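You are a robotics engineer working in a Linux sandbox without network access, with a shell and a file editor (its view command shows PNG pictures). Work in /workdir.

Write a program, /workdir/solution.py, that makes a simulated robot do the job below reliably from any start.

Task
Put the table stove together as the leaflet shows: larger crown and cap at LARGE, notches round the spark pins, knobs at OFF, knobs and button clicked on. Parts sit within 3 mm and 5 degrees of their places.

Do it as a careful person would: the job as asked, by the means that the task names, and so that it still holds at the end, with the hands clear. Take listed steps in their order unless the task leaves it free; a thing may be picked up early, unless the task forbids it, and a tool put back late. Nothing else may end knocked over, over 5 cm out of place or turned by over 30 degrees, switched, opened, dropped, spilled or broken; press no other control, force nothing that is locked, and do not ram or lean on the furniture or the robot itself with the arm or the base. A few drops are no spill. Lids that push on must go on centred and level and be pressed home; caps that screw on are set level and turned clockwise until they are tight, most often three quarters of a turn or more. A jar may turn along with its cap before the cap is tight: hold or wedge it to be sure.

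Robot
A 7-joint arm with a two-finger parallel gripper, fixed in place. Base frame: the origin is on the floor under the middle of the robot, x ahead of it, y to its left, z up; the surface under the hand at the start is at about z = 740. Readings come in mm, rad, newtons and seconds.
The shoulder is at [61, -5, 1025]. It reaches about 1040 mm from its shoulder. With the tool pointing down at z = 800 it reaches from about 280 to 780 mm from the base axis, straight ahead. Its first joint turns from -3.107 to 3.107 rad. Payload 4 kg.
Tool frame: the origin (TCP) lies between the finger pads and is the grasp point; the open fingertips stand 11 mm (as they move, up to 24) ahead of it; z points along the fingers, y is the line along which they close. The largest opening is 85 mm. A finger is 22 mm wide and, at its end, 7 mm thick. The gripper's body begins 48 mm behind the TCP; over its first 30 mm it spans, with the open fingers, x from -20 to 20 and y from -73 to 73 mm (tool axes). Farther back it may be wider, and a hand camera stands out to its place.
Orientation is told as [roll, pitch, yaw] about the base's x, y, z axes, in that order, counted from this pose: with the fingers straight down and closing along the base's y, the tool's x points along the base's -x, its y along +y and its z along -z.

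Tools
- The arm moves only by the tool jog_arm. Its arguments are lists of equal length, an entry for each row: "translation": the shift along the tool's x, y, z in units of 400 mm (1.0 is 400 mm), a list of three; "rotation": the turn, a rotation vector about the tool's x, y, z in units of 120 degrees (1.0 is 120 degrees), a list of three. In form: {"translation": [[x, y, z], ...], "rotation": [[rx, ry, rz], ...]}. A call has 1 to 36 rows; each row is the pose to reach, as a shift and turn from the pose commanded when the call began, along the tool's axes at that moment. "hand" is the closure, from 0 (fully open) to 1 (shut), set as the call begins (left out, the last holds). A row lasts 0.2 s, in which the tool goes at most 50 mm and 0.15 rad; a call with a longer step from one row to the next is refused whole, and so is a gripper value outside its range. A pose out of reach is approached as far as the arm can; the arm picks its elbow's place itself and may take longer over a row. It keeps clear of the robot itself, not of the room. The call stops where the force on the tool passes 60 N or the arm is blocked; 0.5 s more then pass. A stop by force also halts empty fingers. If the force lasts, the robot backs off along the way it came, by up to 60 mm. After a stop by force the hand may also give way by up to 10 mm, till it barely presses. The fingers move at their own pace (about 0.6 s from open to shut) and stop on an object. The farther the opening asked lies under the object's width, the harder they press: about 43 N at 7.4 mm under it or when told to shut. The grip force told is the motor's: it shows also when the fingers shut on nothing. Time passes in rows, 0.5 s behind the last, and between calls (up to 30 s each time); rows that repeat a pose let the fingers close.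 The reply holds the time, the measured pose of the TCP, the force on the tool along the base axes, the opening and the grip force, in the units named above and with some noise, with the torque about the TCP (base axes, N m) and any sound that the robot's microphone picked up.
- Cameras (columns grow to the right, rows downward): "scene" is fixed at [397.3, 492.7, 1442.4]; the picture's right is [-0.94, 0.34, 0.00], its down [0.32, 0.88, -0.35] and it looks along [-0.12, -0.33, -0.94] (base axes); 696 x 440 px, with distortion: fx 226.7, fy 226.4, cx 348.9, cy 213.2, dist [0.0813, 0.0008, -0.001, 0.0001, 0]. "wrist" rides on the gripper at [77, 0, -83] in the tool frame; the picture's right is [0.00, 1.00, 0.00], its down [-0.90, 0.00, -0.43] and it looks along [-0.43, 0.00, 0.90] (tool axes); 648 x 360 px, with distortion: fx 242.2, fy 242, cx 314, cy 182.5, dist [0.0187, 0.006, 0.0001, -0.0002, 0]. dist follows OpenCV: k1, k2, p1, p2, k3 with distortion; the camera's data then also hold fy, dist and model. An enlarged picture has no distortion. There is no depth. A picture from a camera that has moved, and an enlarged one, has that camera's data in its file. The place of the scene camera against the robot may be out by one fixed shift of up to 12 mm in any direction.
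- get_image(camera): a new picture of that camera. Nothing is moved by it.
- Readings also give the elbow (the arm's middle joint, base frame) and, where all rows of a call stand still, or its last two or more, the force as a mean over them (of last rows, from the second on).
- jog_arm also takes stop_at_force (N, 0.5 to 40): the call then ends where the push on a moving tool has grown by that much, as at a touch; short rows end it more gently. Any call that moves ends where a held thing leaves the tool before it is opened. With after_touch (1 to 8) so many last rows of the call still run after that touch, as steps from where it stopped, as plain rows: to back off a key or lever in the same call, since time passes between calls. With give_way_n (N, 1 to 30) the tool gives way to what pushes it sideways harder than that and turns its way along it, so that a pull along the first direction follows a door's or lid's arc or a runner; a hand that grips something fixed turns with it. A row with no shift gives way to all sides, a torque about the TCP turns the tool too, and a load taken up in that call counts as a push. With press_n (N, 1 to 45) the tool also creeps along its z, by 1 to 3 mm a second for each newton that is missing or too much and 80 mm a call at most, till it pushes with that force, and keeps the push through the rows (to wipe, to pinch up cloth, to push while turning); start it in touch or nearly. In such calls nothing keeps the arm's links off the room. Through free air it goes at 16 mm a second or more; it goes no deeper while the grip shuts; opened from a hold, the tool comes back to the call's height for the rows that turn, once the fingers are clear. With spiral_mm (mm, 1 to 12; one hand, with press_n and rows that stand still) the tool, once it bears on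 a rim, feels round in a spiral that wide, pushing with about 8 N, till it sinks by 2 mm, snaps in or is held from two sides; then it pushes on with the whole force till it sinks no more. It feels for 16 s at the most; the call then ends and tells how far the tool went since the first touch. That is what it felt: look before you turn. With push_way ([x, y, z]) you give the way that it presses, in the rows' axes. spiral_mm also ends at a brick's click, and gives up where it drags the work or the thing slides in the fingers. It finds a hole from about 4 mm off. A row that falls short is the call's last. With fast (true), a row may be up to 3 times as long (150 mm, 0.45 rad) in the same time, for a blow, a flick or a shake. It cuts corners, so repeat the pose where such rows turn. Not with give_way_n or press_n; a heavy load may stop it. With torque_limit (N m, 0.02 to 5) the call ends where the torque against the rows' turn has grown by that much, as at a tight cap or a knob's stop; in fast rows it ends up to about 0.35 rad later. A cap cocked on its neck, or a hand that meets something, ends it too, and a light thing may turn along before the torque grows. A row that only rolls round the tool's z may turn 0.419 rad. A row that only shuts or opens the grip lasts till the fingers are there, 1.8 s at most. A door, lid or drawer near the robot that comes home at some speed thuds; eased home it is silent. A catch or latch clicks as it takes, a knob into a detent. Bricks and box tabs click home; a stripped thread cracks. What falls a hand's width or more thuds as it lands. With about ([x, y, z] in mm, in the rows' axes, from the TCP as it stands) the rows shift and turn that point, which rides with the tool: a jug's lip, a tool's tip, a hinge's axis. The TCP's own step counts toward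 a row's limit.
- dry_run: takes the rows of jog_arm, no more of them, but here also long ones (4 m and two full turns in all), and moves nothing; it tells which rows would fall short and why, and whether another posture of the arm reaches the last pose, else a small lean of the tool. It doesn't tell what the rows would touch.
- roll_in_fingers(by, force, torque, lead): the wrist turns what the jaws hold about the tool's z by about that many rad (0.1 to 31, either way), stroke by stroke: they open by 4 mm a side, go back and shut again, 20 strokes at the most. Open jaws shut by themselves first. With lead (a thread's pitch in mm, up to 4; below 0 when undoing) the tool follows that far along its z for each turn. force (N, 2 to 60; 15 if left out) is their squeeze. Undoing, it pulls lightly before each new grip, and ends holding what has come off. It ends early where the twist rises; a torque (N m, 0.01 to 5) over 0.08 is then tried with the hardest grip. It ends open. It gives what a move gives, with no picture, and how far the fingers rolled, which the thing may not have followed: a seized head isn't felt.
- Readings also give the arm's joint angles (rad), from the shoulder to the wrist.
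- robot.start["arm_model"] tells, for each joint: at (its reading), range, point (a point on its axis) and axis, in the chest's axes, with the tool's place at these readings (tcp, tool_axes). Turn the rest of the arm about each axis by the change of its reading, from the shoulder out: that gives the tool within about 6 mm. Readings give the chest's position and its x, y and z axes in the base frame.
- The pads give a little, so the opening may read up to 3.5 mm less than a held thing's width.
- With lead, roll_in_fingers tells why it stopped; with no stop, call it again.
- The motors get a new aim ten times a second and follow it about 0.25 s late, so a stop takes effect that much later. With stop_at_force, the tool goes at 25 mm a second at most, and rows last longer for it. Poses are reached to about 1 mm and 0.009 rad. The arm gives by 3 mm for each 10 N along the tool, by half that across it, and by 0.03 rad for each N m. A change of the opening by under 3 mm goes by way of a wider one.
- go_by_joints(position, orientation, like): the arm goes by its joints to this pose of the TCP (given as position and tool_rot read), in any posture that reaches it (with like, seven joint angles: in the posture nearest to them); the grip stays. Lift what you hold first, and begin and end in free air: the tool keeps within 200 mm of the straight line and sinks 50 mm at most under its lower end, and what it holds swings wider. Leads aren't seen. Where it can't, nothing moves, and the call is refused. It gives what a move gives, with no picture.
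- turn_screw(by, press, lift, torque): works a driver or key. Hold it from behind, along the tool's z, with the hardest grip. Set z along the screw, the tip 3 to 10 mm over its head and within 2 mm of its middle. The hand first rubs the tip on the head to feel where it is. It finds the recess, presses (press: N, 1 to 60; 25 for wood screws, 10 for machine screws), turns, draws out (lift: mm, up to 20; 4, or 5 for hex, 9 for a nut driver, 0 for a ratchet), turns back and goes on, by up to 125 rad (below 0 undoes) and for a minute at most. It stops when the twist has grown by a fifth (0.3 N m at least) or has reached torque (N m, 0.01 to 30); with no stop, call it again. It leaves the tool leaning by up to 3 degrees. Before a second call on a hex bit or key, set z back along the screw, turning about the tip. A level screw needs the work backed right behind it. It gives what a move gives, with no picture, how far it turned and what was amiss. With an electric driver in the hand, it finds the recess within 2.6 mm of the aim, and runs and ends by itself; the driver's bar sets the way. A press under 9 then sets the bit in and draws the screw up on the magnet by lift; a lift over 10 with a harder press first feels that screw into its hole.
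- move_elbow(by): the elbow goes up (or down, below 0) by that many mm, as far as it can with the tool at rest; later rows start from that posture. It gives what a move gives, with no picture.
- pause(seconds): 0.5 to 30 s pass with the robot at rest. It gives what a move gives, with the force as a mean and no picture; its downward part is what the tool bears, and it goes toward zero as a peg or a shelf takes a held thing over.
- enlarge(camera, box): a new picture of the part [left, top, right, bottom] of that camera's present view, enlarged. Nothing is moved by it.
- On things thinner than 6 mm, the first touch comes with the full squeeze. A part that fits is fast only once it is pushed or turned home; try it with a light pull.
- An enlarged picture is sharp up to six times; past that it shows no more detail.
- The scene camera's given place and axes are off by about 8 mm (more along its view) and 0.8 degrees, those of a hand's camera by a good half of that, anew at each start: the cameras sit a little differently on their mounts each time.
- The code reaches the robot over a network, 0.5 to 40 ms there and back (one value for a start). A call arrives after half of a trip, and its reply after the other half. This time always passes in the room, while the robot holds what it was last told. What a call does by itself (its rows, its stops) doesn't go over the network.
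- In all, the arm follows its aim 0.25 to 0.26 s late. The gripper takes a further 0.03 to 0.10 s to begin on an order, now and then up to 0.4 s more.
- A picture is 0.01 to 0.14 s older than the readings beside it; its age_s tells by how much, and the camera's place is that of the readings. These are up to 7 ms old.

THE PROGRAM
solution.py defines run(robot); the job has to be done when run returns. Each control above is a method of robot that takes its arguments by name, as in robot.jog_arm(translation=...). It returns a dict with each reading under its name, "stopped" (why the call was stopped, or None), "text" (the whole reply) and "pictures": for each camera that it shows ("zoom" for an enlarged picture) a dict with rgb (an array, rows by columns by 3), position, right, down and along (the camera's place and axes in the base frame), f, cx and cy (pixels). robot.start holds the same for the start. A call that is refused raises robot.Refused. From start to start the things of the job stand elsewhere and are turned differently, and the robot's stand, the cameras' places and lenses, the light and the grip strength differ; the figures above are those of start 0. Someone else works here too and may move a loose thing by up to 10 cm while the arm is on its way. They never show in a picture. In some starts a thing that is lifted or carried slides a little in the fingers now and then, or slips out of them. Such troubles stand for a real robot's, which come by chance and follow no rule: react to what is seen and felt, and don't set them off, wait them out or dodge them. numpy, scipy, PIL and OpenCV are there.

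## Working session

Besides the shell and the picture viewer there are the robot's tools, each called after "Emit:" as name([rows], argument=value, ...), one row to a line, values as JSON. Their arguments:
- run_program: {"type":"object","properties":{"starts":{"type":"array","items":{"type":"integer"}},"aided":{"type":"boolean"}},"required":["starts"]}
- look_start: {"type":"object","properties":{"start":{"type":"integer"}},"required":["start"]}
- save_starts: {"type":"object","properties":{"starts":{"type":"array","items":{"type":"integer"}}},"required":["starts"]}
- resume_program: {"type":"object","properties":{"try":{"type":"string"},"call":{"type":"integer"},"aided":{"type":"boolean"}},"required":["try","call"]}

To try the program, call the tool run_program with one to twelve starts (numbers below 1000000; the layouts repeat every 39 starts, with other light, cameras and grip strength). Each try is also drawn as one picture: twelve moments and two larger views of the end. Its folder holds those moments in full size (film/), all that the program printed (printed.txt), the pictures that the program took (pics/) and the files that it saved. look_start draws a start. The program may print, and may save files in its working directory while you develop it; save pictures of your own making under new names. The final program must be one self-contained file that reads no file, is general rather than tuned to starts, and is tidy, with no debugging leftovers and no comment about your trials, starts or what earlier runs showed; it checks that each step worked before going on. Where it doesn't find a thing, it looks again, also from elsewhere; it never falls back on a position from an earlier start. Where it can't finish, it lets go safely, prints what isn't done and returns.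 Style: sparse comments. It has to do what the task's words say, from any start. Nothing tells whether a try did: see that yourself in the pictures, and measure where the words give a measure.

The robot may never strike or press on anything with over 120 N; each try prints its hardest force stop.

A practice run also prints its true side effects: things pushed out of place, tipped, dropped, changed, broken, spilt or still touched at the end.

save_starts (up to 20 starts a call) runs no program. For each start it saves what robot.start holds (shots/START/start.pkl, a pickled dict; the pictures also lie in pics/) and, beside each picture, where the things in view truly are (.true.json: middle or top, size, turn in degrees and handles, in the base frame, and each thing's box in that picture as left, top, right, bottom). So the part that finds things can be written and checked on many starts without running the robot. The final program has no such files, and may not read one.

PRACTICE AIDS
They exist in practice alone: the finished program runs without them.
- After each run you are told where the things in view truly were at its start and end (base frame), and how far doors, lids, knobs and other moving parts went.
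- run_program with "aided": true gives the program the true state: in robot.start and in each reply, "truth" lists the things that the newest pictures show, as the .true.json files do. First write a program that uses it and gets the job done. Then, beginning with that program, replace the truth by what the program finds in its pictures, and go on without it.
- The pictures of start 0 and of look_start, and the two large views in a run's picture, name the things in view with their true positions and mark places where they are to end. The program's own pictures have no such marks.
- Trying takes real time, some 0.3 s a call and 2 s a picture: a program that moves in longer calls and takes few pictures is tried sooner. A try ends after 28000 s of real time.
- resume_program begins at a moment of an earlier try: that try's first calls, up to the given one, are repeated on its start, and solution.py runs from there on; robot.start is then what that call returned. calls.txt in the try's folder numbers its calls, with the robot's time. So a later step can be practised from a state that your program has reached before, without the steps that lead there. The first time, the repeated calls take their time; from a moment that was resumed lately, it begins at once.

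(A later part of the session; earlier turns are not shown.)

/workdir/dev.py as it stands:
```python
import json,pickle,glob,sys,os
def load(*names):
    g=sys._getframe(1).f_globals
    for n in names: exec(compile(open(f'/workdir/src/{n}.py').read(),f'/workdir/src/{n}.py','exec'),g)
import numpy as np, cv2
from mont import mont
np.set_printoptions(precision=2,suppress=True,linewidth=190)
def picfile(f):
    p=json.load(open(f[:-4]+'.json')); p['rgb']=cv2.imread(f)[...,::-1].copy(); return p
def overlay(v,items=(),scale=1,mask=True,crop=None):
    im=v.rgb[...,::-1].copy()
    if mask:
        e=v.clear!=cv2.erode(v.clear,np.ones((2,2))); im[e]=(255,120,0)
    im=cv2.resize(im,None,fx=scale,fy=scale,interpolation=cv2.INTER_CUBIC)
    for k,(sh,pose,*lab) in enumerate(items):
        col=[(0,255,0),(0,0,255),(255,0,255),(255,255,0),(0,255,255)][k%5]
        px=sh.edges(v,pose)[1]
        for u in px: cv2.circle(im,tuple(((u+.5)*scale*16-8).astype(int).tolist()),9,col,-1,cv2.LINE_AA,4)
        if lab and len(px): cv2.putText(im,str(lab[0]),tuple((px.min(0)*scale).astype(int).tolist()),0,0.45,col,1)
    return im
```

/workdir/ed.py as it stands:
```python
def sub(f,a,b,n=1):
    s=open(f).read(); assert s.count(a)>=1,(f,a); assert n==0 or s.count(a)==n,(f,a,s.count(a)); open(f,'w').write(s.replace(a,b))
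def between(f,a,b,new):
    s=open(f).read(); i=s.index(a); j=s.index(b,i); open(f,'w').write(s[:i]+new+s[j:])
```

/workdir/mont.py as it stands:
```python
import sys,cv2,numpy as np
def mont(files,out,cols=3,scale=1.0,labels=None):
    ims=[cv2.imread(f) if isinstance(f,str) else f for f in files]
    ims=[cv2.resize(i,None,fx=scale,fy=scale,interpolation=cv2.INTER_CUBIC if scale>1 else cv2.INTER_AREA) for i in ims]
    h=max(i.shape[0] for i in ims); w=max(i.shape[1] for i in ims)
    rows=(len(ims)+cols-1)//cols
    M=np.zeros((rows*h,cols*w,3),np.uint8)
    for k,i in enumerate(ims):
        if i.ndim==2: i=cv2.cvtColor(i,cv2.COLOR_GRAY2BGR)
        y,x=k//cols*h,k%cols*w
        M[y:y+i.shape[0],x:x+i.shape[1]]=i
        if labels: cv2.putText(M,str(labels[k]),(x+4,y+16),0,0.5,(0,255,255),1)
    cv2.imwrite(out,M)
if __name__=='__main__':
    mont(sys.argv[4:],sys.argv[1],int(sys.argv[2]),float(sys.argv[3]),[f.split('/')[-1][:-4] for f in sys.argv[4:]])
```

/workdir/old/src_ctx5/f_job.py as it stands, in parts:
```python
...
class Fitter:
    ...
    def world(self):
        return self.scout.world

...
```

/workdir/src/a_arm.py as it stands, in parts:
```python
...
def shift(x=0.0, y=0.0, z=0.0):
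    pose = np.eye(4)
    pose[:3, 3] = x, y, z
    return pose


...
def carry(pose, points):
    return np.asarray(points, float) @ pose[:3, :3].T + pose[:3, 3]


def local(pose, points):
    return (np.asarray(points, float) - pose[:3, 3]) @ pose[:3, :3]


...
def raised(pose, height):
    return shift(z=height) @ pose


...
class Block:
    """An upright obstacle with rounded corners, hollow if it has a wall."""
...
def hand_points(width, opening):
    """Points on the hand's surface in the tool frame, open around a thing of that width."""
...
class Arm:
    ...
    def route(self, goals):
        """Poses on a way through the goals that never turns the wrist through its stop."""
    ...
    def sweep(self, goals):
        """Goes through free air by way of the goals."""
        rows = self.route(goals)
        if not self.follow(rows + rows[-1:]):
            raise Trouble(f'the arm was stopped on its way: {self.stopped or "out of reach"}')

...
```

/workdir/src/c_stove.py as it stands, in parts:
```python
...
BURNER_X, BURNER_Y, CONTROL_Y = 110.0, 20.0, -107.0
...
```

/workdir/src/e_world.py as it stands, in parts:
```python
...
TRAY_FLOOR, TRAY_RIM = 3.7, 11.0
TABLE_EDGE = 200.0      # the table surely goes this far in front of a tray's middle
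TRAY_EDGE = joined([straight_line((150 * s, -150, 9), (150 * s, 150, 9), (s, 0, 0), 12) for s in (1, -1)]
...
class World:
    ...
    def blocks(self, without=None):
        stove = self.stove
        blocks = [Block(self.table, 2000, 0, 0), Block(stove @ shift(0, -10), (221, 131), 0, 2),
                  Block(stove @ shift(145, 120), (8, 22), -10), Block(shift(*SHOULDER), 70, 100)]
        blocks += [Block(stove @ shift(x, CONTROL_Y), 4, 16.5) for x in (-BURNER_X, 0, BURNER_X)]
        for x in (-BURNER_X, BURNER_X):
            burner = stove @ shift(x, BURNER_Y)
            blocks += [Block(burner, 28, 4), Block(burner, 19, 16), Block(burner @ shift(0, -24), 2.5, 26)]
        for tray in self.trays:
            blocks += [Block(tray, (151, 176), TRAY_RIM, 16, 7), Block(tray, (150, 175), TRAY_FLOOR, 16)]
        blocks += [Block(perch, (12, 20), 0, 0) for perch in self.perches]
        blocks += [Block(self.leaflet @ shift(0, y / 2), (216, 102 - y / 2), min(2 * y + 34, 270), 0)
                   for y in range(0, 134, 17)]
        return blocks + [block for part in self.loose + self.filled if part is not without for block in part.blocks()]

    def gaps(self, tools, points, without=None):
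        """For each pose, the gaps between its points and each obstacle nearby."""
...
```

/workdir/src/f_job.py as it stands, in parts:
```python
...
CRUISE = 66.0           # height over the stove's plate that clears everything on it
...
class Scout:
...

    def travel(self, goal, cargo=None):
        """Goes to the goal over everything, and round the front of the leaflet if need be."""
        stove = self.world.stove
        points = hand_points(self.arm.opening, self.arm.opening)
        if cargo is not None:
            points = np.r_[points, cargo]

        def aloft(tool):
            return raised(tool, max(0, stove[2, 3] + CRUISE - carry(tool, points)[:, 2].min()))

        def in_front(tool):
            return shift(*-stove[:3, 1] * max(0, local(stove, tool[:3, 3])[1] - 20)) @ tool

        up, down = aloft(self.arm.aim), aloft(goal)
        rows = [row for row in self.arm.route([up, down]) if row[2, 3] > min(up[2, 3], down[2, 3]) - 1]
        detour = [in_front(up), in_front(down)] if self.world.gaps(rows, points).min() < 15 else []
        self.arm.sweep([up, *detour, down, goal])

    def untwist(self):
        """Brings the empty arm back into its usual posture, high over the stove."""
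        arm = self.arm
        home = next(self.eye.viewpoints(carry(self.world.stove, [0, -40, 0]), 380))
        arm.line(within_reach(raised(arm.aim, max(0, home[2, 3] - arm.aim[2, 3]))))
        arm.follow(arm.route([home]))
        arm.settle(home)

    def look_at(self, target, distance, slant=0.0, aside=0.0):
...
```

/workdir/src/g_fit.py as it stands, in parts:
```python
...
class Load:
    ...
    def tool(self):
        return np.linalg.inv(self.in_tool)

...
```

```bash
cd /workdir && cat src/x_dev.py src/x_topple.py src/x_drop.py rp.py t43.py t47.py t41.py
```

```text
import sys, os, time, pickle
np.set_printoptions(precision=2, suppress=True, linewidth=200)
CALLS = [0]; TRUTH = []; LOG = open('log.txt', 'w'); _print = print; SHOTS = []
def log(*a): _print(*a, file=LOG, flush=True)
def print(*a): _print(*a); log('>>>', *a)
def six(d): return np.r_[d[:3], np.degrees(d[3:6])].round(1)
def log_calls(robot):
    def hook(name, fn):
        def g(**kw):
            CALLS[0] += 1
            r = fn(**kw)
            if 'truth' in r: TRUTH[:] = r['truth']
            if name in ('get_image', 'enlarge'): return r
            a = {k: (len(v) if k == 'translation' else v) for k, v in kw.items() if k not in ('rotation', 'like', 'orientation', 'position', 'push_way')}
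            log(' ', CALLS[0], name[:3], a, *[np.array(r[k]) for k in ('position', 'joint angles', 'contact_force', 'opening', 'grip_force', 'heard') if k in r], (r.get('stopped') or '')[:60],
                  *[l[:200] for l in r['text'].split('\n') if 'reach' in l or 'short' in l or 'touch' in l or 'spiral' in l or 'sank' in l])
            return r
        return g
    for name in ('jog_arm', 'get_image', 'enlarge', 'go_by_joints', 'move_elbow', 'pause', 'dry_run'):
        setattr(robot, name, hook(name, getattr(robot, name)))
def overlay(v, shape, pose, label):
    im = v.rgb[..., ::-1].copy()
    e = v.clear != cv2.erode(v.clear, np.ones((2, 2))); im[e] = (255, 120, 0)
    for u in shape.edges(v, pose)[1]: cv2.circle(im, tuple((u * 16).astype(int).tolist()), 9, (0, 255, 0), -1, cv2.LINE_AA, 4)
    cv2.putText(im, label, (4, 16), 0, 0.55, (0, 255, 255), 1); return im
_Fit = Fit
class Fit(_Fit):
    def __init__(self, shape, guess, views, *a, **k):
        super().__init__(shape, guess, views, *a, **k)
        f = sys._getframe(1); names = []
        while f and len(names) < 7: names.append(f.f_code.co_name); f = f.f_back
        if 'recognise_stray' in names or 'stray_hints' in names or 'hints' in names or 'ring_sightings' in names or 'large_side' in names: return
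        kind = next((q for q in KINDS if q.shape is shape or q.toppled is shape), None) or (next((g.f_locals['kind'] for g in (sys._getframe(j) for j in (1, 2, 3)) if g.f_code.co_name == 'is_seated'), None) if 'is_seated' in names else None)
        if kind is None or names[0] == 'recognise': return
        report(self, kind, views, '<'.join([n for n in names if n[0] != '<' and n not in ('fit', 'refit', 'refine')][:2]))
def report(self, kind, views, who):
        shape = kind.shape_at(self.pose)
        t = min((t for t in TRUTH if 'size' in t and t['name'].split()[-1] == kind.name.split()[-1]), key=lambda t: length(self.pose[:3, 3] - t['centre']), default=None)
        tr = '' if t is None else f"TRUE d={np.r_[(carry(self.pose,[0,0,kind.height/2]) - t['centre'])].round(1)} yaw {math.degrees(wrap(heading(self.pose) - math.radians(t['yaw'] + 90 * (kind is KNOB)), kind.period or 1e-6)):.0f} tilt {t['tilt']}"
        log(CALLS[0], who, kind.name, f'score {self.score:.2f} sight {self.sight:.2f} swell {self.swell:.1f}', six(self.change), self.pose[:3, 3].round(1), f'lean {math.degrees(lean(self.pose)):.1f}', tr)
        cv2.imwrite(f'f{CALLS[0]:04d}_{who.split("<")[0]}.jpg', overlay(views[-1], shape, self.pose, f'{CALLS[0]} {who} {self.score:.2f}'))
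def after(cls, name, fn):
    old = getattr(cls, name)
    def g(self, *a, **k):
        before = getattr(getattr(self, 'load', None), 'in_tool', None)
        r = old(self, *a, **k); fn(self, r, before, *a); return r
    setattr(cls, name, g)
after(Kind, 'recognise_stray', lambda s, r, b, views, guess: report(r, s, views, 'stray%d' % len(views)))
after(Fitter, 'check_load', lambda s, r, b: log('slide', s.load.kind.name, six(difference(b, s.load.in_tool)), s.arm.opening))
after(Fitter, 'bring', lambda s, r, b, goal: log('down', s.load.kind.name, six(difference(goal, s.arm.pose @ s.load.in_tool)), bool(s.arm.stopped), s.arm.force))
after(Fitter, 'work_home', lambda s, r, b, goal: log('home', s.load.kind.name, r, six(difference(goal, s.arm.pose @ s.load.in_tool)), s.arm.sounds))
after(Fitter, 'is_seated', lambda s, r, b, seat: log('seated' if r else '>>> UNSEATED', seat.kind.name))
after(Scout, 'untwist', lambda s, r, b: log('>>> untwist', CALLS[0]))
after(Fitter, 'drag', lambda s, r, b, part: log('>>> dragged', part.kind.name, part.place))
after(Fitter, 'put_down', lambda s, r, b, goal: log('>>> put down leaning', round(math.degrees(lean(s.world.loose[-1].pose))), 'call', CALLS[0]))
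after(Fitter, 'set_aside', lambda s, r, b: log('>>> aside'))
after(Scout, 'search', lambda s, r, b, kind, *a: log('>>> search', kind.name, 'stray' if r else 'misses' if s.world.misses(kind) else 'level'))
after(World, 'seat_of', lambda s, r, b, part: r and log('>>> in its seat', part.kind.name))
_run = run
def run(robot):
    log_calls(robot)
    _run(robot)
    log('cpu', time.process_time(), 'calls', CALLS[0])


import random
def truth_of(kind, place):
    ts = [t for t in TRUTH if 'size' in t and t['name'].split()[-1] == kind.name.split()[-1] and (kind.name.split()[0] not in ('large', 'small') or t['name'].split()[0] == kind.name.split()[0])]
    return min(ts, key=lambda t: length(place[:2] - t['centre'][:2]), default=None)
class Toppler(Fitter):
    def topple(self, seat):
        world, kind = self.world, seat.kind
        part = self.scout.locate(seat)
        width, waist = kind.righting[0].width, kind.righting[0].axes[2, 3]
        saved, drop = kind.holds, random.uniform(3, 25)
        holds = []
        for facing in (ALL_ROUND[::2] if kind.period else [0]):
            for tilt, slant in ((-0.65, 1.15), (-0.5, 1.15), (-0.3, 1.15)):
                for on_pad in ((0, 3), (7, 3)):
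                    h = Hold(width, (0, 0, max(waist, 10 if on_pad[0] == 0 else 0)), facing, tilt, cost=100 * (tilt + 0.65), on_pad=on_pad)
                    h.release = Hold(width, (0, 0, max(kind.radius, 26) + drop), 0, slant, on_pad=on_pad); holds.append(h)
        kind.holds = holds
        try:
            for _ in range(8):
                side = random.choice((-1, 1)); u = random.uniform
                where = random.choices(('tray', 'gap', 'stove', 'back'), WEIGHTS)[0]
                x, y = dict(tray=(side * u(270, 500), u(-130, 130)), gap=(side * u(235, 255), u(-100, 100)), stove=(u(-170, 170), u(-70, 70)), back=(u(-200, 200), u(155, 190)))[where]
                place = carry(world.table, [x, y, 0]); place[2] = world.floor(place)
                place[2] = max([place[2]] + [b.pose[2, 3] + b.top for b in world.blocks(part) if b.gap(place * [1, 1, 0]) < kind.radius * (where != 'gap')])
                if place[2] > world.floor(place) + 30: continue
                move = world.plan(part, turned([shift(*place)]))
                if move: break
            else: return
            self.pick(move)
        finally: kind.holds = saved
        self.bring(self.load.goal)
        self.let_go()
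        self.scout.search(kind, place)
        t = truth_of(kind, place)
        if t: log('>>> TOPPLE', kind.name, where, (round(x), round(y)), 'to', local(world.stove, t['centre']).round(), 'tilt', t['tilt'], 'call', CALLS[0])
    def fill_next(self):
        seat = self.world.free_seats()[0]
        if not self.world.filled: random.seed(int(abs(self.arm.joints.sum()) * 1e4) + 1)
        if seat.kind.toppled:
            try: self.topple(seat)
            except Trouble as t: log('>>> topple failed', t); self.recover(seat.kind)
        try: super().fill_next()
        except Stuck as s:
            log('>>> GIVEN UP', s)
            if self.holding(): self.withdraw()
            if seat in self.world.free_seats(): self.world.seats.remove(seat)
            if 'crown' in seat.kind.name: self.world.seats = [q for q in self.world.seats if q.kind is not CAPS[seat.kind.name.split()[0]]]
        else: log('>>> filled', seat.kind.name, CALLS[0])
WEIGHTS = (5, 2, 2, 1)
Fitter = Toppler


import random
DROPS = []
def truth_of(kind, place):
    ts = [t for t in TRUTH if 'size' in t and t['name'].split()[-1] == kind.name.split()[-1] and (kind.name.split()[0] not in ('large', 'small') or t['name'].split()[0] == kind.name.split()[0])]
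    return min(ts, key=lambda t: length(place[:2] - t['centre'][:2]), default=None)
class Dropper(Fitter):
    drops = 0
    def bring(self, goal):
        if self.drops <= 0: return super().bring(goal)
        self.drops -= 1
        arm, load = self.arm, self.load
        self.rise(30)
        def sweep(goals):
            rows = arm.route(goals); n = min(len(rows), int(len(rows) * random.uniform(0.0, 1.08)) + 1)
            if not arm.follow(rows[:n]): raise Trouble('real slip')
            self.at = arm.pose @ load.in_tool
            arm.follow(rows[n:n + 3] + [rows[min(n + 2, len(rows) - 1)]] * 4, hand=max(0, 1 - (load.width + 25) / 85))
            self.rise(25); arm.grip(0)
            raise Trouble('DROP')
        arm.sweep = sweep
        try: self.scout.travel(raised(goal @ load.tool, HOVER), load.corners())
        finally: del arm.sweep
    def recover(self, kind):
        super().recover(kind)
        if getattr(self, 'at', None) is not None:
            t, world = truth_of(kind, self.at[:3, 3]), self.world
            if t: log('>>> DROP', kind.name, 'from', local(world.stove, self.at[:3, 3]).round(), 'to', local(world.stove, t['centre']).round(), 'tilt', t['tilt'], 'call', CALLS[0])
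            self.at = None
    def fill_next(self):
        seat = self.world.free_seats()[0]
        if not self.world.filled: random.seed(int(abs(self.arm.joints.sum()) * 1e4) + 1)
        self.drops = random.random() < CHANCE.get(seat.kind.name.split()[-1], 0)
        super().fill_next()
CHANCE = dict(pan=.3, crown=.3, cap=.35, support=.35, bezel=.4, knob=.3, button=.5)
Fitter = Dropper
"""replay helpers: pictures of a run by call number"""
from data import *
import re
load('a_arm','b_view','c_stove','d_parts','e_world')
K={k.name:k for k in KINDS}
def pics(run):
    calls=[int(l.split()[0]) for l in open(f'runs/{run}/calls.txt') if l.split()[-1] in('get_image','enlarge')]
    fs=sorted((f for f in glob.glob(f'runs/{run}/pics/*.png') if not os.path.basename(f).startswith('000')),key=lambda f:int(os.path.basename(f).split('_')[0]))
    assert len(fs)==len(calls),(len(fs),len(calls))
    return dict(zip(calls,fs))
def view(f,opening=85,mount=np.zeros(6)):
    p=picfile(f); v=View(p,mount,np.eye(4),opening)
    it=shift(77,0,-83); it[:3,:3]=np.array([[0,1,0],[-.9026,0,-.4305],[-.4305,0,.9026]]).T
    return View(p,mount,v.given@np.linalg.inv(it),opening)
def entries(run,who,name):
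    for l in open(f'runs/{run}/log.txt'):
        m=re.match(r'(\d+) (\S+) (.*) score (\S+) .*\] \[(.*)\] lean (\S+) TRUE d=\[(.*)\]',l)
        if m and m[2]==who and m[3]==name:
            yield int(m[1]),float(m[4]),np.array(m[5].split(),float),np.array(m[7].split(),float)
def mount_of(run):
    f=f'runs/{run}/mount.npy'
    if not os.path.exists(f):
        P=pics(run); cs=sorted(P); vs=[view(P[c]) for c in cs[1:9]]
        middle=SHOULDER*[1,1,0]+carry(turn(z=.45),[470,0,794.6])
        st=stove_from_rings(ring_places(vs[0],middle))[0]
        m,st=calibrate(vs[1:],st); np.save(f,np.r_[m,st.ravel()])
    return np.load(f)[:6]
def all_entries(run):
    for l in open(f'runs/{run}/log.txt'):
        m=re.match(r'(\d+) (\S+) (.*) score (\S+) .*\] \[(.*)\] lean (\S+) TRUE d=\[(.*)\]',l)
        if m: yield int(m[1]),m[2],m[3],float(m[4]),np.array(m[5].split(),float),np.array(m[7].split(),float)
from rp import *
import time
def world_at(x,y,deg,filled):
    st=shift(x,y,794.6)@turn(z=math.radians(deg))
    w=World(st,-1); w.trays=[w.table@shift(-395,-10),w.table@shift(395,-10)]
    w.filled=w.seats[:filled]; return w
if __name__=='__main__':
    w=world_at(415,30,-89,10)
    p=Part(KNOB,shift(244.4,82.6,740)@turn(z=math.radians(82)))
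    for hold in KNOB.holds:
        for spare in (7,):
            tools=[p.pose@turn(z=a)@hold.tool for a in KNOB.turns()]
            for t in tools:
                g=w.gaps([t],hand_points(hold.width,hold.width+spare),p)[0]
                if g.min()>-3:
                    q=posture(t); wr=wrist_of(t)
                    print(hold.width,round(math.degrees(heading(hold.axes))),round(hold.cost,1),'gap',round(g.min(),1),g.argmin(),reachable(t),reachable(raised(t,50)),q.round(2),round(length(wr[:2])),np.round(reach_at(wr[2])),round(wrist_bend(t),2))
from rp import *
import time
cases=[('027_start85','knob',(314,),None),('027_start85','knob',(401,),None),('027_start82','large crown',(139,),None),('027_start82','large crown',(212,),None),('027_start81','large cap',(154,),None),('027_start86','spark button',(456,),None),('029_start120','knob',(261,),None)]
ims=[]
for run,name,calls,_ in cases:
    P=pics(run); m=mount_of(run); k=K[name]
    vs=[view(P[c],60,m) for c in calls]
    v=vs[0]; d=v.camera[:3,:3]@np.r_[(v.size/2-v.centre)/v.focal,1]
    z=755; p=v.eye+d*(z-v.eye[2])/d[2]
    t=time.time(); f=k.recognise_stray(vs,shift(*p-[0,0,k.height/2]))
    print(run,name,calls,round(f.score,2),round(np.degrees(lean(f.pose))),carry(f.pose,[0,0,k.height/2]),round(time.time()-t,1),flush=True)
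    ims.append(overlay(v,[(k.shape_at(f.pose),f.pose)]))
mont(ims,'v/m1.png',3,0.7)
from rp import *
import pickle,time,sys
A=pickle.load(open('v/strays.pkl','rb'))
S=[s for s in A if np.linalg.norm(s['d'][:2])<8 and s['tilt']<60 and abs(s['d'][2])<20]
S=[s for s in S if s['tilt']>3 and s['c']!=213 or (s['score']>0.6)]
for s in S:
    k=K[s['kind']]; v=view(s['f'],s['op'],s['m'])
    f=k.recognise_stray([v],shift(*s['pos']))
    if abs(f.score-s['score'])>0.05 or abs(np.degrees(lean(f.pose))-s['tilt'])>5: print(s['run'][-2:],s['c'],s['kind'][-8:],s['score'],s['tilt'],f"{f.score:.2f}/{np.degrees(lean(f.pose)):3.0f}",flush=True)
print('false places')
import random; random.seed(0)
F=[s for s in A if np.linalg.norm(s['d'][:2])>45]; random.shuffle(F)
for s in F[:120]:
    k=K[s['kind']]; v=view(s['f'],s['op'],s['m'])
    f=k.recognise_stray([v],shift(*s['pos']))
    if f.score>k.plain: print(s['run'][-2:],s['c'],s['kind'][-8:],s['score'],f"{f.score:.2f}/{np.degrees(lean(f.pose)):3.0f}",flush=True)
```

```bash
cd /workdir && ls runs | tail -8; ls shots | head -50 | tr '\n' ' '; cat ed.py; cat data.py; grep -n ">>>" runs/030_start124/log.txt | head -70
```

```text
029_start118
029_start119
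029_start120
029_start121
029_start122
029_start123
030_start124
030_start125
0 1 10 11 12 13 14 15 16 17 18 19 2 20 21 22 23 24 25 26 27 28 29 3 30 31 32 33 34 35 36 37 38 4 5 6 7 8 9 def sub(f,a,b,n=1):
    s=open(f).read(); assert s.count(a)>=1,(f,a); assert n==0 or s.count(a)==n,(f,a,s.count(a)); open(f,'w').write(s.replace(a,b))
def between(f,a,b,new):
    s=open(f).read(); i=s.index(a); j=s.index(b,i); open(f,'w').write(s[:i]+new+s[j:])
from dev import *
def kind_of(t):
    n=t['name']
    for w,k in (('pan support','support'),('drip','pan'),('large notched','crownL'),('small notched','crownS'),('large flame','capL'),('small flame','capS'),('bezel','bezel'),('pointer','knob'),('button','button')):
        if w in n: return k
def datasets(pat='runs/01[45]_*/data.pkl'):
    for f in sorted(glob.glob(pat)):
        yield f.split('/')[1],pickle.load(open(f,'rb'))
def true_pose(t):
    k=kind_of(t); a=np.radians(t['yaw']+(90 if k=='knob' else 0)); T=np.eye(4); T[:2,:2]=[[np.cos(a),-np.sin(a)],[np.sin(a),np.cos(a)]]
    T[:3,3]=[*t['centre'][:2],t['foot_top_z'][0]]; return T
def kinds(g): return dict(pan=g['PAN'],support=g['SUPPORT'],crownL=g['CROWNS']['large'],crownS=g['CROWNS']['small'],capL=g['CAPS']['large'],capS=g['CAPS']['small'],bezel=g['BEZEL'],knob=g['KNOB'],button=g['BUTTON'])
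61:>>> filled drip pan 60
97:>>> filled drip pan 81
133:>>> search large crown misses
134:>>> TOPPLE large crown gap (-245, -55) to [-233.  -59.  -17.] tilt 81 call 110
150:>>> search large crown misses
161:>>> search large crown misses
170:>>> search large crown misses
179:>>> search large crown misses
189:>>> search large crown stray
211:>>> put down leaning 18 call 189
243:>>> filled large crown 211
273:>>> untwist 231
289:>>> search small crown misses
290:>>> TOPPLE small crown tray (333, 14) to [348.   7. -28.] tilt 144 call 251
318:>>> search small crown misses
332:>>> search small crown misses
341:>>> search small crown misses
350:>>> search small crown misses
366:>>> search small crown misses
375:>>> search small crown misses
396:>>> search small crown misses
423:>>> search small crown misses
438:>>> search small crown misses
448:>>> search small crown misses
456:>>> search small crown misses
461:>>> search small crown misses
471:>>> search small crown misses
480:>>> search small crown misses
487:>>> search small crown misses
501:>>> search small crown misses
510:>>> search small crown misses
518:>>> search small crown misses
527:>>> search small crown misses
535:>>> search small crown misses
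538:>>> search small crown misses
548:>>> search small crown misses
569:>>> search small crown misses
579:>>> search small crown misses
580:>>> GIVEN UP no small crown was found
609:>>> search large cap level
610:>>> TOPPLE large cap gap (253, 43) to [262.  32. -36.] tilt 171 call 631
638:>>> put down leaning 59 call 653
669:>>> filled large cap 675
698:>>> filled pan support 692
728:>>> filled pan support 710
757:>>> filled knob bezel 727
791:>>> filled knob bezel 746
809:>>> topple failed the arm was stopped on its way: stopped in row 5: the force on the tool passed its limit at 60 N (the readings are from after the stop); the commanded pose is now the measured one
821:>>> put down leaning 0 call 765
822:>>> aside
862:>>> filled knob 789
901:>>> search knob misses
902:>>> TOPPLE knob gap (-240, -22) to [-237.  -15.  -28.] tilt 73 call 821
923:>>> search knob misses
939:>>> search knob misses
956:>>> search knob misses
960:>>> search knob misses
972:>>> search knob stray
995:>>> put down leaning 17 call 923
1028:>>> filled knob 947
1057:>>> search spark button level
1058:>>> TOPPLE spark button tray (-277, -64) to [-265.  -39.  -44.] tilt 180 call 967
1087:>>> put down leaning 99 call 990
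1106:>>> Trying again: the arm was stopped on its way: stopped in row 10: the arm was blocked; the commanded pose is now the measured one.
1119:>>> put down leaning 90 call 1015
1120:>>> aside
1139:>>> Trying again: the arm was stopped on its way: stopped in row 10: the arm was blocked; the commanded pose is now the measured one.
1152:>>> put down leaning 89 call 1040
1153:>>> aside
1172:>>> Trying again: the arm was stopped on its way: stopped in row 11: the arm was blocked; the commanded pose is now the measured one.
```

```bash
cd /workdir && grep -n ">>>" runs/030_start125/log.txt | head -70; cat t49.py t50.py
```

```text
55:>>> filled drip pan 57
85:>>> filled drip pan 75
104:>>> topple failed the arm was stopped on its way: stopped in row 14: the force on the tool passed its limit at 60 N (the readings are from after the stop); the commanded pose is now the measured one
117:>>> put down leaning 0 call 96
118:>>> aside
148:>>> filled large crown 114
179:>>> search small crown level
180:>>> TOPPLE small crown tray (299, 32) to [257.  16. -41.] tilt 0 call 136
210:>>> filled small crown 154
239:>>> search large cap level
240:>>> TOPPLE large cap gap (247, 81) to [276.  94. -38.] tilt 165 call 174
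268:>>> put down leaning 59 call 196
299:>>> filled large cap 218
328:>>> search small cap level
329:>>> TOPPLE small cap tray (-495, -82) to [-511. -102.  -45.] tilt 180 call 238
356:>>> put down leaning 75 call 259
388:>>> filled small cap 282
405:>>> Trying again: the pan support slipped out of the fingers.
409:>>> search pan support level
439:>>> filled pan support 315
469:>>> filled pan support 333
498:>>> filled knob bezel 350
527:>>> filled knob bezel 367
562:>>> search knob stray
563:>>> TOPPLE knob tray (-299, 23) to [-317.   19.  -39.] tilt 137 call 395
583:>>> Trying again: the arm was stopped on its way: stopped in row 7: the arm was blocked (forearm on something outside); the commanded pose is now the measured one.
596:>>> put down leaning 137 call 421
597:>>> aside
617:>>> Trying again: the arm was stopped on its way: stopped in row 7: the arm was blocked (forearm on something outside); the commanded pose is now the measured one.
630:>>> put down leaning 137 call 447
631:>>> aside
651:>>> Trying again: the arm was stopped on its way: stopped in row 7: the arm was blocked (forearm on something outside); the commanded pose is now the measured one.
664:>>> put down leaning 137 call 473
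665:>>> aside
685:>>> Trying again: the arm was stopped on its way: stopped in row 8: the arm was blocked; the commanded pose is now the measured one.
698:>>> put down leaning 137 call 499
699:>>> aside
718:>>> Trying again: the arm was stopped on its way: stopped in row 7: the held thing left the tool; the commanded pose is now the measured one.
751:>>> search knob misses
786:>>> filled knob 580
812:>>> search knob misses
831:>>> search knob misses
857:>>> search knob misses
860:>>> search knob misses
887:>>> search knob misses
907:>>> search knob stray
932:>>> search knob level
933:>>> TOPPLE knob tray (331, -5) to [336. -12. -39.] tilt 0 call 755
970:>>> filled knob 778
998:>>> search spark button level
999:>>> TOPPLE spark button tray (337, 49) to [286.  66. -44.] tilt 180 call 797
1027:>>> put down leaning 99 call 819
1055:>>> put down leaning 25 call 841
1095:>>> filled spark button 868
1114:>>> The stove is put together.
from t43 import *
import sys
for st in ((415,30,-89),(385,30,-91)):
    w=world_at(*st,10); w.trays=[w.table@shift(x,(st[0]==385)*21) for x in (-395,395)]; print(st)
    for Y in (-158,-165,-172,-180,-190):
        rng=np.random.default_rng(-Y); row=''; t=time.time()
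        for X in range(-160,161,40):
            p=Part(KNOB,w.table@shift(X,Y)@turn(z=rng.uniform(0,6.28)))
            if w.plan(p,w.free_spots(p)): row+='      .     '
            else:
                r=w.plan_drag(p)
                row+='      #     ' if r is None else ' %4.0f,%4.0f/%.0f'%(*(r[1][:3,3]@w.table[:3,:3])[:2],10*math.acos(-r[0][2,2]))
        print(Y,row,round(time.time()-t),flush=True)
from t43 import *
rng=np.random.default_rng(0)
for st in ((415,30,-89),(585,129,-89),(395,433,-46)):
    w=world_at(*st,2); print(st)
    w.loose=[Part(SUPPORT,t@shift(30*s,70,3.7)) for t,s in zip(w.trays,(-1,1))]+[Part(k,t@shift(x,y,3.7)) for t in w.trays for k,x,y in ((KNOB,100,-130),(BEZEL,100,-60),(CAPS['small'],-100,-60))]
    for kind,ln in ((CROWNS['large'],math.pi),(CAPS['small'],math.pi),(BUTTON,math.pi),(BUTTON,1.57),(KNOB,1.57),(KNOB,2.4)):
        row=''; t=time.time()
        for X,Y in ((-400,-130),(400,-130),(50,-170),(0,-60),(100,160)):
            pose=turn(z=rng.uniform(0,6.28))@turn(y=ln); c=carry(pose,kind.toppled.corners); pl=carry(w.table,[X,Y,0]); 
            pose=shift(*pl[:2]-carry(pose,[0,0,kind.height/2])[:2],w.floor(pl)-c[:,2].min())@pose
            p=Part(kind,pose); spot=w.free_spots(p)
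            m=w.plan(p,spot)
            if m is None: row+='        #       '; continue
            g=m.target@np.linalg.inv(m.source)@p.pose
            row+=' %3.0f (%2.0f,%2.0f) c%3.0f'%(math.degrees(lean(g)),math.degrees(math.acos(-m.source[2,2])),math.degrees(math.acos(-m.target[2,2])),m.cost)
        print(kind.name[-6:].ljust(6),round(ln,1),row,round(time.time()-t),flush=True)
```

```bash
cd /workdir && ls shots/3 shots/3/pics; python3 mont.py v/m1.png 3 0.7 shots/{0,3,7,12,21,30}/pics/*scene.png
```

```text
shots/3:
pics
start.pkl

shots/3/pics:
000_scene.json
000_scene.png
000_scene.true.json
000_wrist.json
000_wrist.png
000_wrist.true.json
```

View /workdir/v/m1.png

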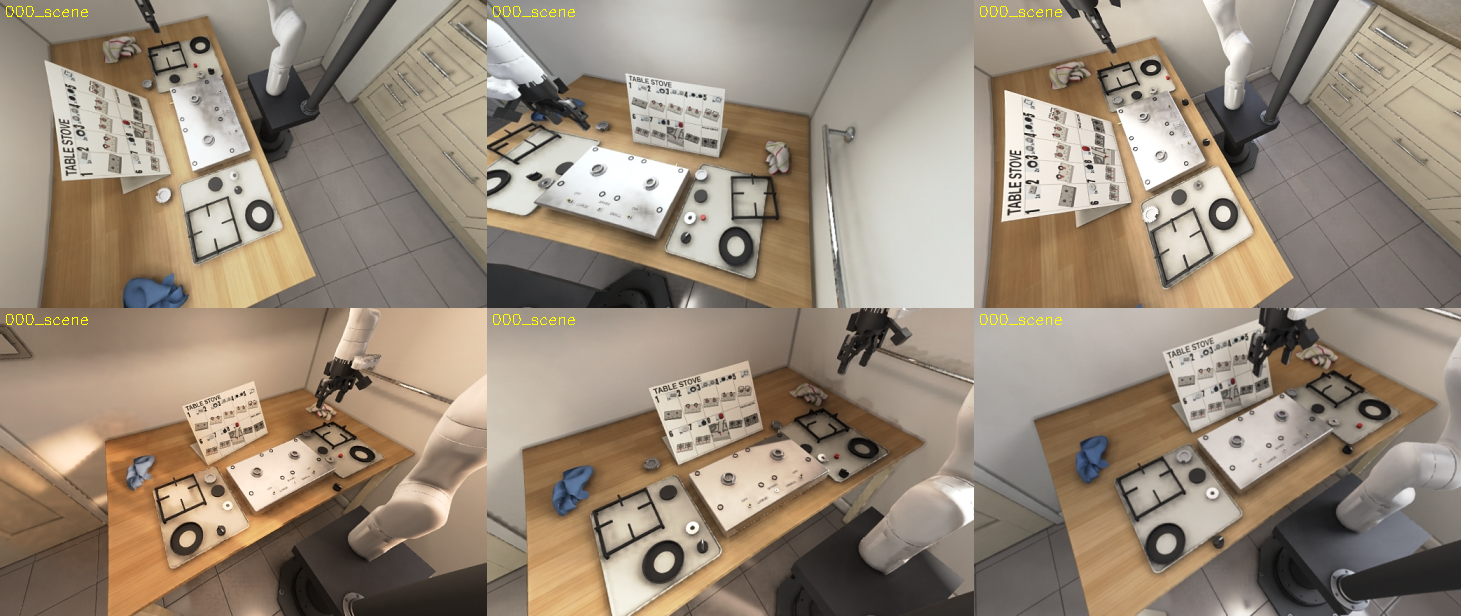

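```bash
cd /workdir && cat > e1.py <<'EOF'
from ed import *
f='src/e_world.py'
sub(f,"""        blocks += [Block(stove @ shift(x, CONTROL_Y), 4, 16.5) for x in (-BURNER_X, 0, BURNER_X)]
""","""        blocks += [Block(stove @ shift(side * (TABLE_END + 500)), (500, 2000), 2000, 0) for side in (1, -1)]
        blocks += [Block(stove @ shift(x, CONTROL_Y), 4, 16.5) for x in (-BURNER_X, 0, BURNER_X)]
""")
sub(f,"""TABLE_EDGE = 200.0 ""","""TABLE_END = 640.0       # farther to the side of the stove, there may be a wall
TABLE_EDGE = 200.0 """)
f='src/f_job.py'
between(f,"    def travel(","    def untwist(",'''    def travel(self, goal, cargo=None):
        """Goes to the goal over everything; if need be, nearer to the stove's middle, away from leaflet and walls."""
        stove = self.world.stove
        points = hand_points(self.arm.opening, self.arm.opening)
        if cargo is not None:
            points = np.r_[points, cargo]

        def aloft(tool):
            return raised(tool, max(0, stove[2, 3] + CRUISE - carry(tool, points)[:, 2].min()))

        def drawn_in(tool, side, back):
            x, y, _ = local(stove, tool[:3, 3])
            return shift(*stove[:3, :2] @ [np.clip(x, -side, side) - x, min(y, back) - y]) @ tool

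        def room(goals):
            rows = [row for row in self.arm.route(goals) if row[2, 3] > min(up[2, 3], down[2, 3]) - 1]
            return min(15, self.world.gaps(rows, points).min())

        up, down = aloft(self.arm.aim), aloft(goal)
        ways = [[up, down]]
        if room(ways[0]) < 15:
            ways += [[up, drawn_in(up, side, back), drawn_in(down, side, back), down]
                     for side in (math.inf, 250, 100) for back in (math.inf, 20)]
        self.arm.sweep(max(ways, key=room) + [goal])

''')
EOF
python3 e1.py; cat mont.py; grep -n "def overlay" -A12 dev.py; grep -n "def mont" -A14 dev.py; sed -n 262,292p runs/030_start124/log.txt | cut -c1-220
```

```text
import sys,cv2,numpy as np
def mont(files,out,cols=3,scale=1.0,labels=None):
    ims=[cv2.imread(f) if isinstance(f,str) else f for f in files]
    ims=[cv2.resize(i,None,fx=scale,fy=scale,interpolation=cv2.INTER_CUBIC if scale>1 else cv2.INTER_AREA) for i in ims]
    h=max(i.shape[0] for i in ims); w=max(i.shape[1] for i in ims)
    rows=(len(ims)+cols-1)//cols
    M=np.zeros((rows*h,cols*w,3),np.uint8)
    for k,i in enumerate(ims):
        if i.ndim==2: i=cv2.cvtColor(i,cv2.COLOR_GRAY2BGR)
        y,x=k//cols*h,k%cols*w
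        M[y:y+i.shape[0],x:x+i.shape[1]]=i
        if labels: cv2.putText(M,str(labels[k]),(x+4,y+16),0,0.5,(0,255,255),1)
    cv2.imwrite(out,M)
if __name__=='__main__':
    mont(sys.argv[4:],sys.argv[1],int(sys.argv[2]),float(sys.argv[3]),[f.split('/')[-1][:-4] for f in sys.argv[4:]])
10:def overlay(v,items=(),scale=1,mask=True,crop=None):
11-    im=v.rgb[...,::-1].copy()
12-    if mask:
13-        e=v.clear!=cv2.erode(v.clear,np.ones((2,2))); im[e]=(255,120,0)
14-    im=cv2.resize(im,None,fx=scale,fy=scale,interpolation=cv2.INTER_CUBIC)
15-    for k,(sh,pose,*lab) in enumerate(items):
16-        col=[(0,255,0),(0,0,255),(255,0,255),(255,255,0),(0,255,255)][k%5]
17-        px=sh.edges(v,pose)[1]
18-        for u in px: cv2.circle(im,tuple(((u+.5)*scale*16-8).astype(int).tolist()),9,col,-1,cv2.LINE_AA,4)
19-        if lab and len(px): cv2.putText(im,str(lab[0]),tuple((px.min(0)*scale).astype(int).tolist()),0,0.45,col,1)
20-    return im
224 check_load<g small crown score 0.87 sight 0.79 swell 0.1 [0. 0. 0. 0. 0. 0.] [ 501.6 -288.   828.6] lean 103.2 TRUE d=[-0.6 -0.4  0.3] yaw -0 tilt 103
224 check_load<g small crown score 0.87 sight 0.79 swell 0.1 [0. 0. 0. 0. 0. 0.] [ 501.6 -288.   828.6] lean 103.2 TRUE d=[-0.6 -0.4  0.3] yaw -0 tilt 103
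slide small crown [-0.  0.  0. -0. -0. -0.] 49.6
  225 jog {'translation': 2} [ 481.3 -313.7  823. ] [-1.64  1.54 -1.22  1.28  0.2   1.17  1.76] [ 0.8  0.4 -0.1] 49.6 33.7 
  226 jog {'translation': 11, 'stop_at_force': 6} [ 481.9 -312.1  789.8] [-1.63  1.59 -1.2   1.26  0.21  1.15  1.8 ] [-2.1  0.4 -0.5] 49.6 34.0 
down small crown [-3.1 -1.3 -0.1 -0.  -0.1 -0.2] False [-2.1  0.4 -0.5]
  227 jog {'translation': 4, 'hand': 0.28823529411764703} [ 481.9 -312.1  789.7] [-1.63  1.59 -1.2   1.26  0.22  1.15  1.8 ] [-0.1  0.  -0.3] 61.2 0.0 
  228 jog {'translation': 3} [ 481.  -311.7  835.5] [-1.64  1.51 -1.22  1.29  0.18  1.16  1.75] [0.7 0.2 0.1] 61.2 0.0 
  229 jog {'translation': 8} [ 481.5 -313.4 1087.8] [-1.64  1.15 -1.4   1.16 -0.02  1.41  1.48] [-0.2  0.2  0. ] 61.2 0.0 
  230 jog {'translation': 14} [ 442.7   36.7 1086.6] [-0.58  0.37 -0.99  1.45  0.29  1.55 -0.3 ] [ 0.1 -0.3  0.3] 61.2 0.1 
  231 go_ {} [ 443.3   35.  1086.6] [ 0.08  0.23 -0.01  1.47  0.    1.52  0.  ] [-0.7 -0.5  0. ] 61.2 0.0 
>>> untwist 231
  232 jog {'translation': 10} [ 441.3 -263.4  957.7] [-0.4   0.34  0.28  1.77 -0.14  0.88  0.14] [-0.2  0.6 -0.5] 61.2 0.1 
234 stray1 small crown score 0.51 sight 1.00 swell 0.0 [-0.  -0.1 -0.1 -0.   0.1  0.5] [496.6 -80.3 821.9] lean 82.7 TRUE d=[   2.4 -235.3   10.2] yaw 178 tilt 0
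235 stray1 small crown score 0.70 sight 1.00 swell 0.0 [-0.   0.1 -0.   0.3  0.2 -0.3] [ 493.3 -268.7  772.5] lean 179.4 TRUE d=[ 6.3 44.4 -4.5] yaw -18 tilt 144
236 stray1 small crown score 0.42 sight 1.00 swell 0.0 [-0.2  0.   0.2 -0.3  0.4 -0.4] [ 409.8 -249.2  763.4] lean 67.4 TRUE d=[-72.2  56.    0.2] yaw 112 tilt 144
237 stray1 small crown score 0.28 sight 1.00 swell 0.0 [-0.1 -0.2  0.  -0.7 -0.1 -0.1] [ 315.8 -125.5  782.8] lean 103.6 TRUE d=[-178.7  181.3   13.4] yaw 36 tilt 144
  238 jog {'translation': 3} [ 439.8 -236.7  903.5] [-0.38  0.39  0.25  1.91 -0.15  0.7   0.15] [-0.1 -1.2 -1. ] 61.2 0.1 
  240 jog {'translation': 12} [ 495.7 -267.3  916.1] [-0.38  0.7   0.06  1.31  0.2   1.29  0.91] [0.3 0.  0.4] 61.2 0.2 
  242 jog {'translation': 19} [ 493.9 -268.8  916.3] [-0.47  0.73  0.41  1.3  -0.46  1.4  -0.62] [ 0.8 -0.2 -0.2] 61.2 0.0 
  243 jog {'translation': 2} [ 493.5 -268.9  917.2] [-0.46  0.72  0.43  1.32 -0.49  1.38 -0.69] [-0.4  0.1  0.4] 61.2 0.0 
244 stray3 small crown score 0.44 sight 1.00 swell 0.0 [ 0.  -0.   0.  -0.  -0.  -0.8] [ 492.8 -268.   764.7] lean 178.8 TRUE d=[  6.   44.9 -12.3] yaw -15 tilt 144
  245 jog {'translation': 15} [436.3 -68.4 952.3] [-0.03  0.17  0.18  2.02 -0.05  0.78  0.05] [ 0.3  0.2 -0.1] 61.2 0.1 
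  247 jog {'translation': 12} [497.5 -78.6 965.7] [-0.02  0.5   0.01  1.49  0.23  1.32  0.87] [-0.3  0.4 -0.1] 61.2 0.0 
  249 jog {'translation': 19} [496.9 -80.5 966.7] [-0.08  0.53  0.4   1.48 -0.39  1.4  -0.63] [ 0.9 -0.5 -0.4] 61.2 0.0 
  250 jog {'translation': 2} [497.  -80.5 966.6] [-0.06  0.52  0.45  1.5  -0.42  1.39 -0.68] [-0.2 -0.5 -0.1] 61.2 0.0 
251 stray3 small crown score 0.38 sight 1.00 swell 0.0 [ 0.1 -0.   0.1 -0.2 -0.3  0.6] [500.2 -75.8 812.1] lean 173.3 TRUE d=[   5.  -220.6  -10.8] yaw 53 tilt 0
>>> search small crown misses
>>> TOPPLE small crown tray (333, 14) to [348.   7. -28.] tilt 144 call 251
  252 jog {'translation': 11} [ 453.   -68.2 1014.2] [ 0.05  0.18  0.27  1.77 -0.06  1.1   0.07] [-0.3 -0.1 -0.3] 61.2 0.2 
254 stray1 small crown score 0.67 sight 1.00 swell 0.0 [-0.   0.   0.1  0.2  0.   0.1] [501.3 -75.  842. ] lean 175.2 TRUE d=[   6.5 -219.7   19.1] yaw -4 tilt 0
```

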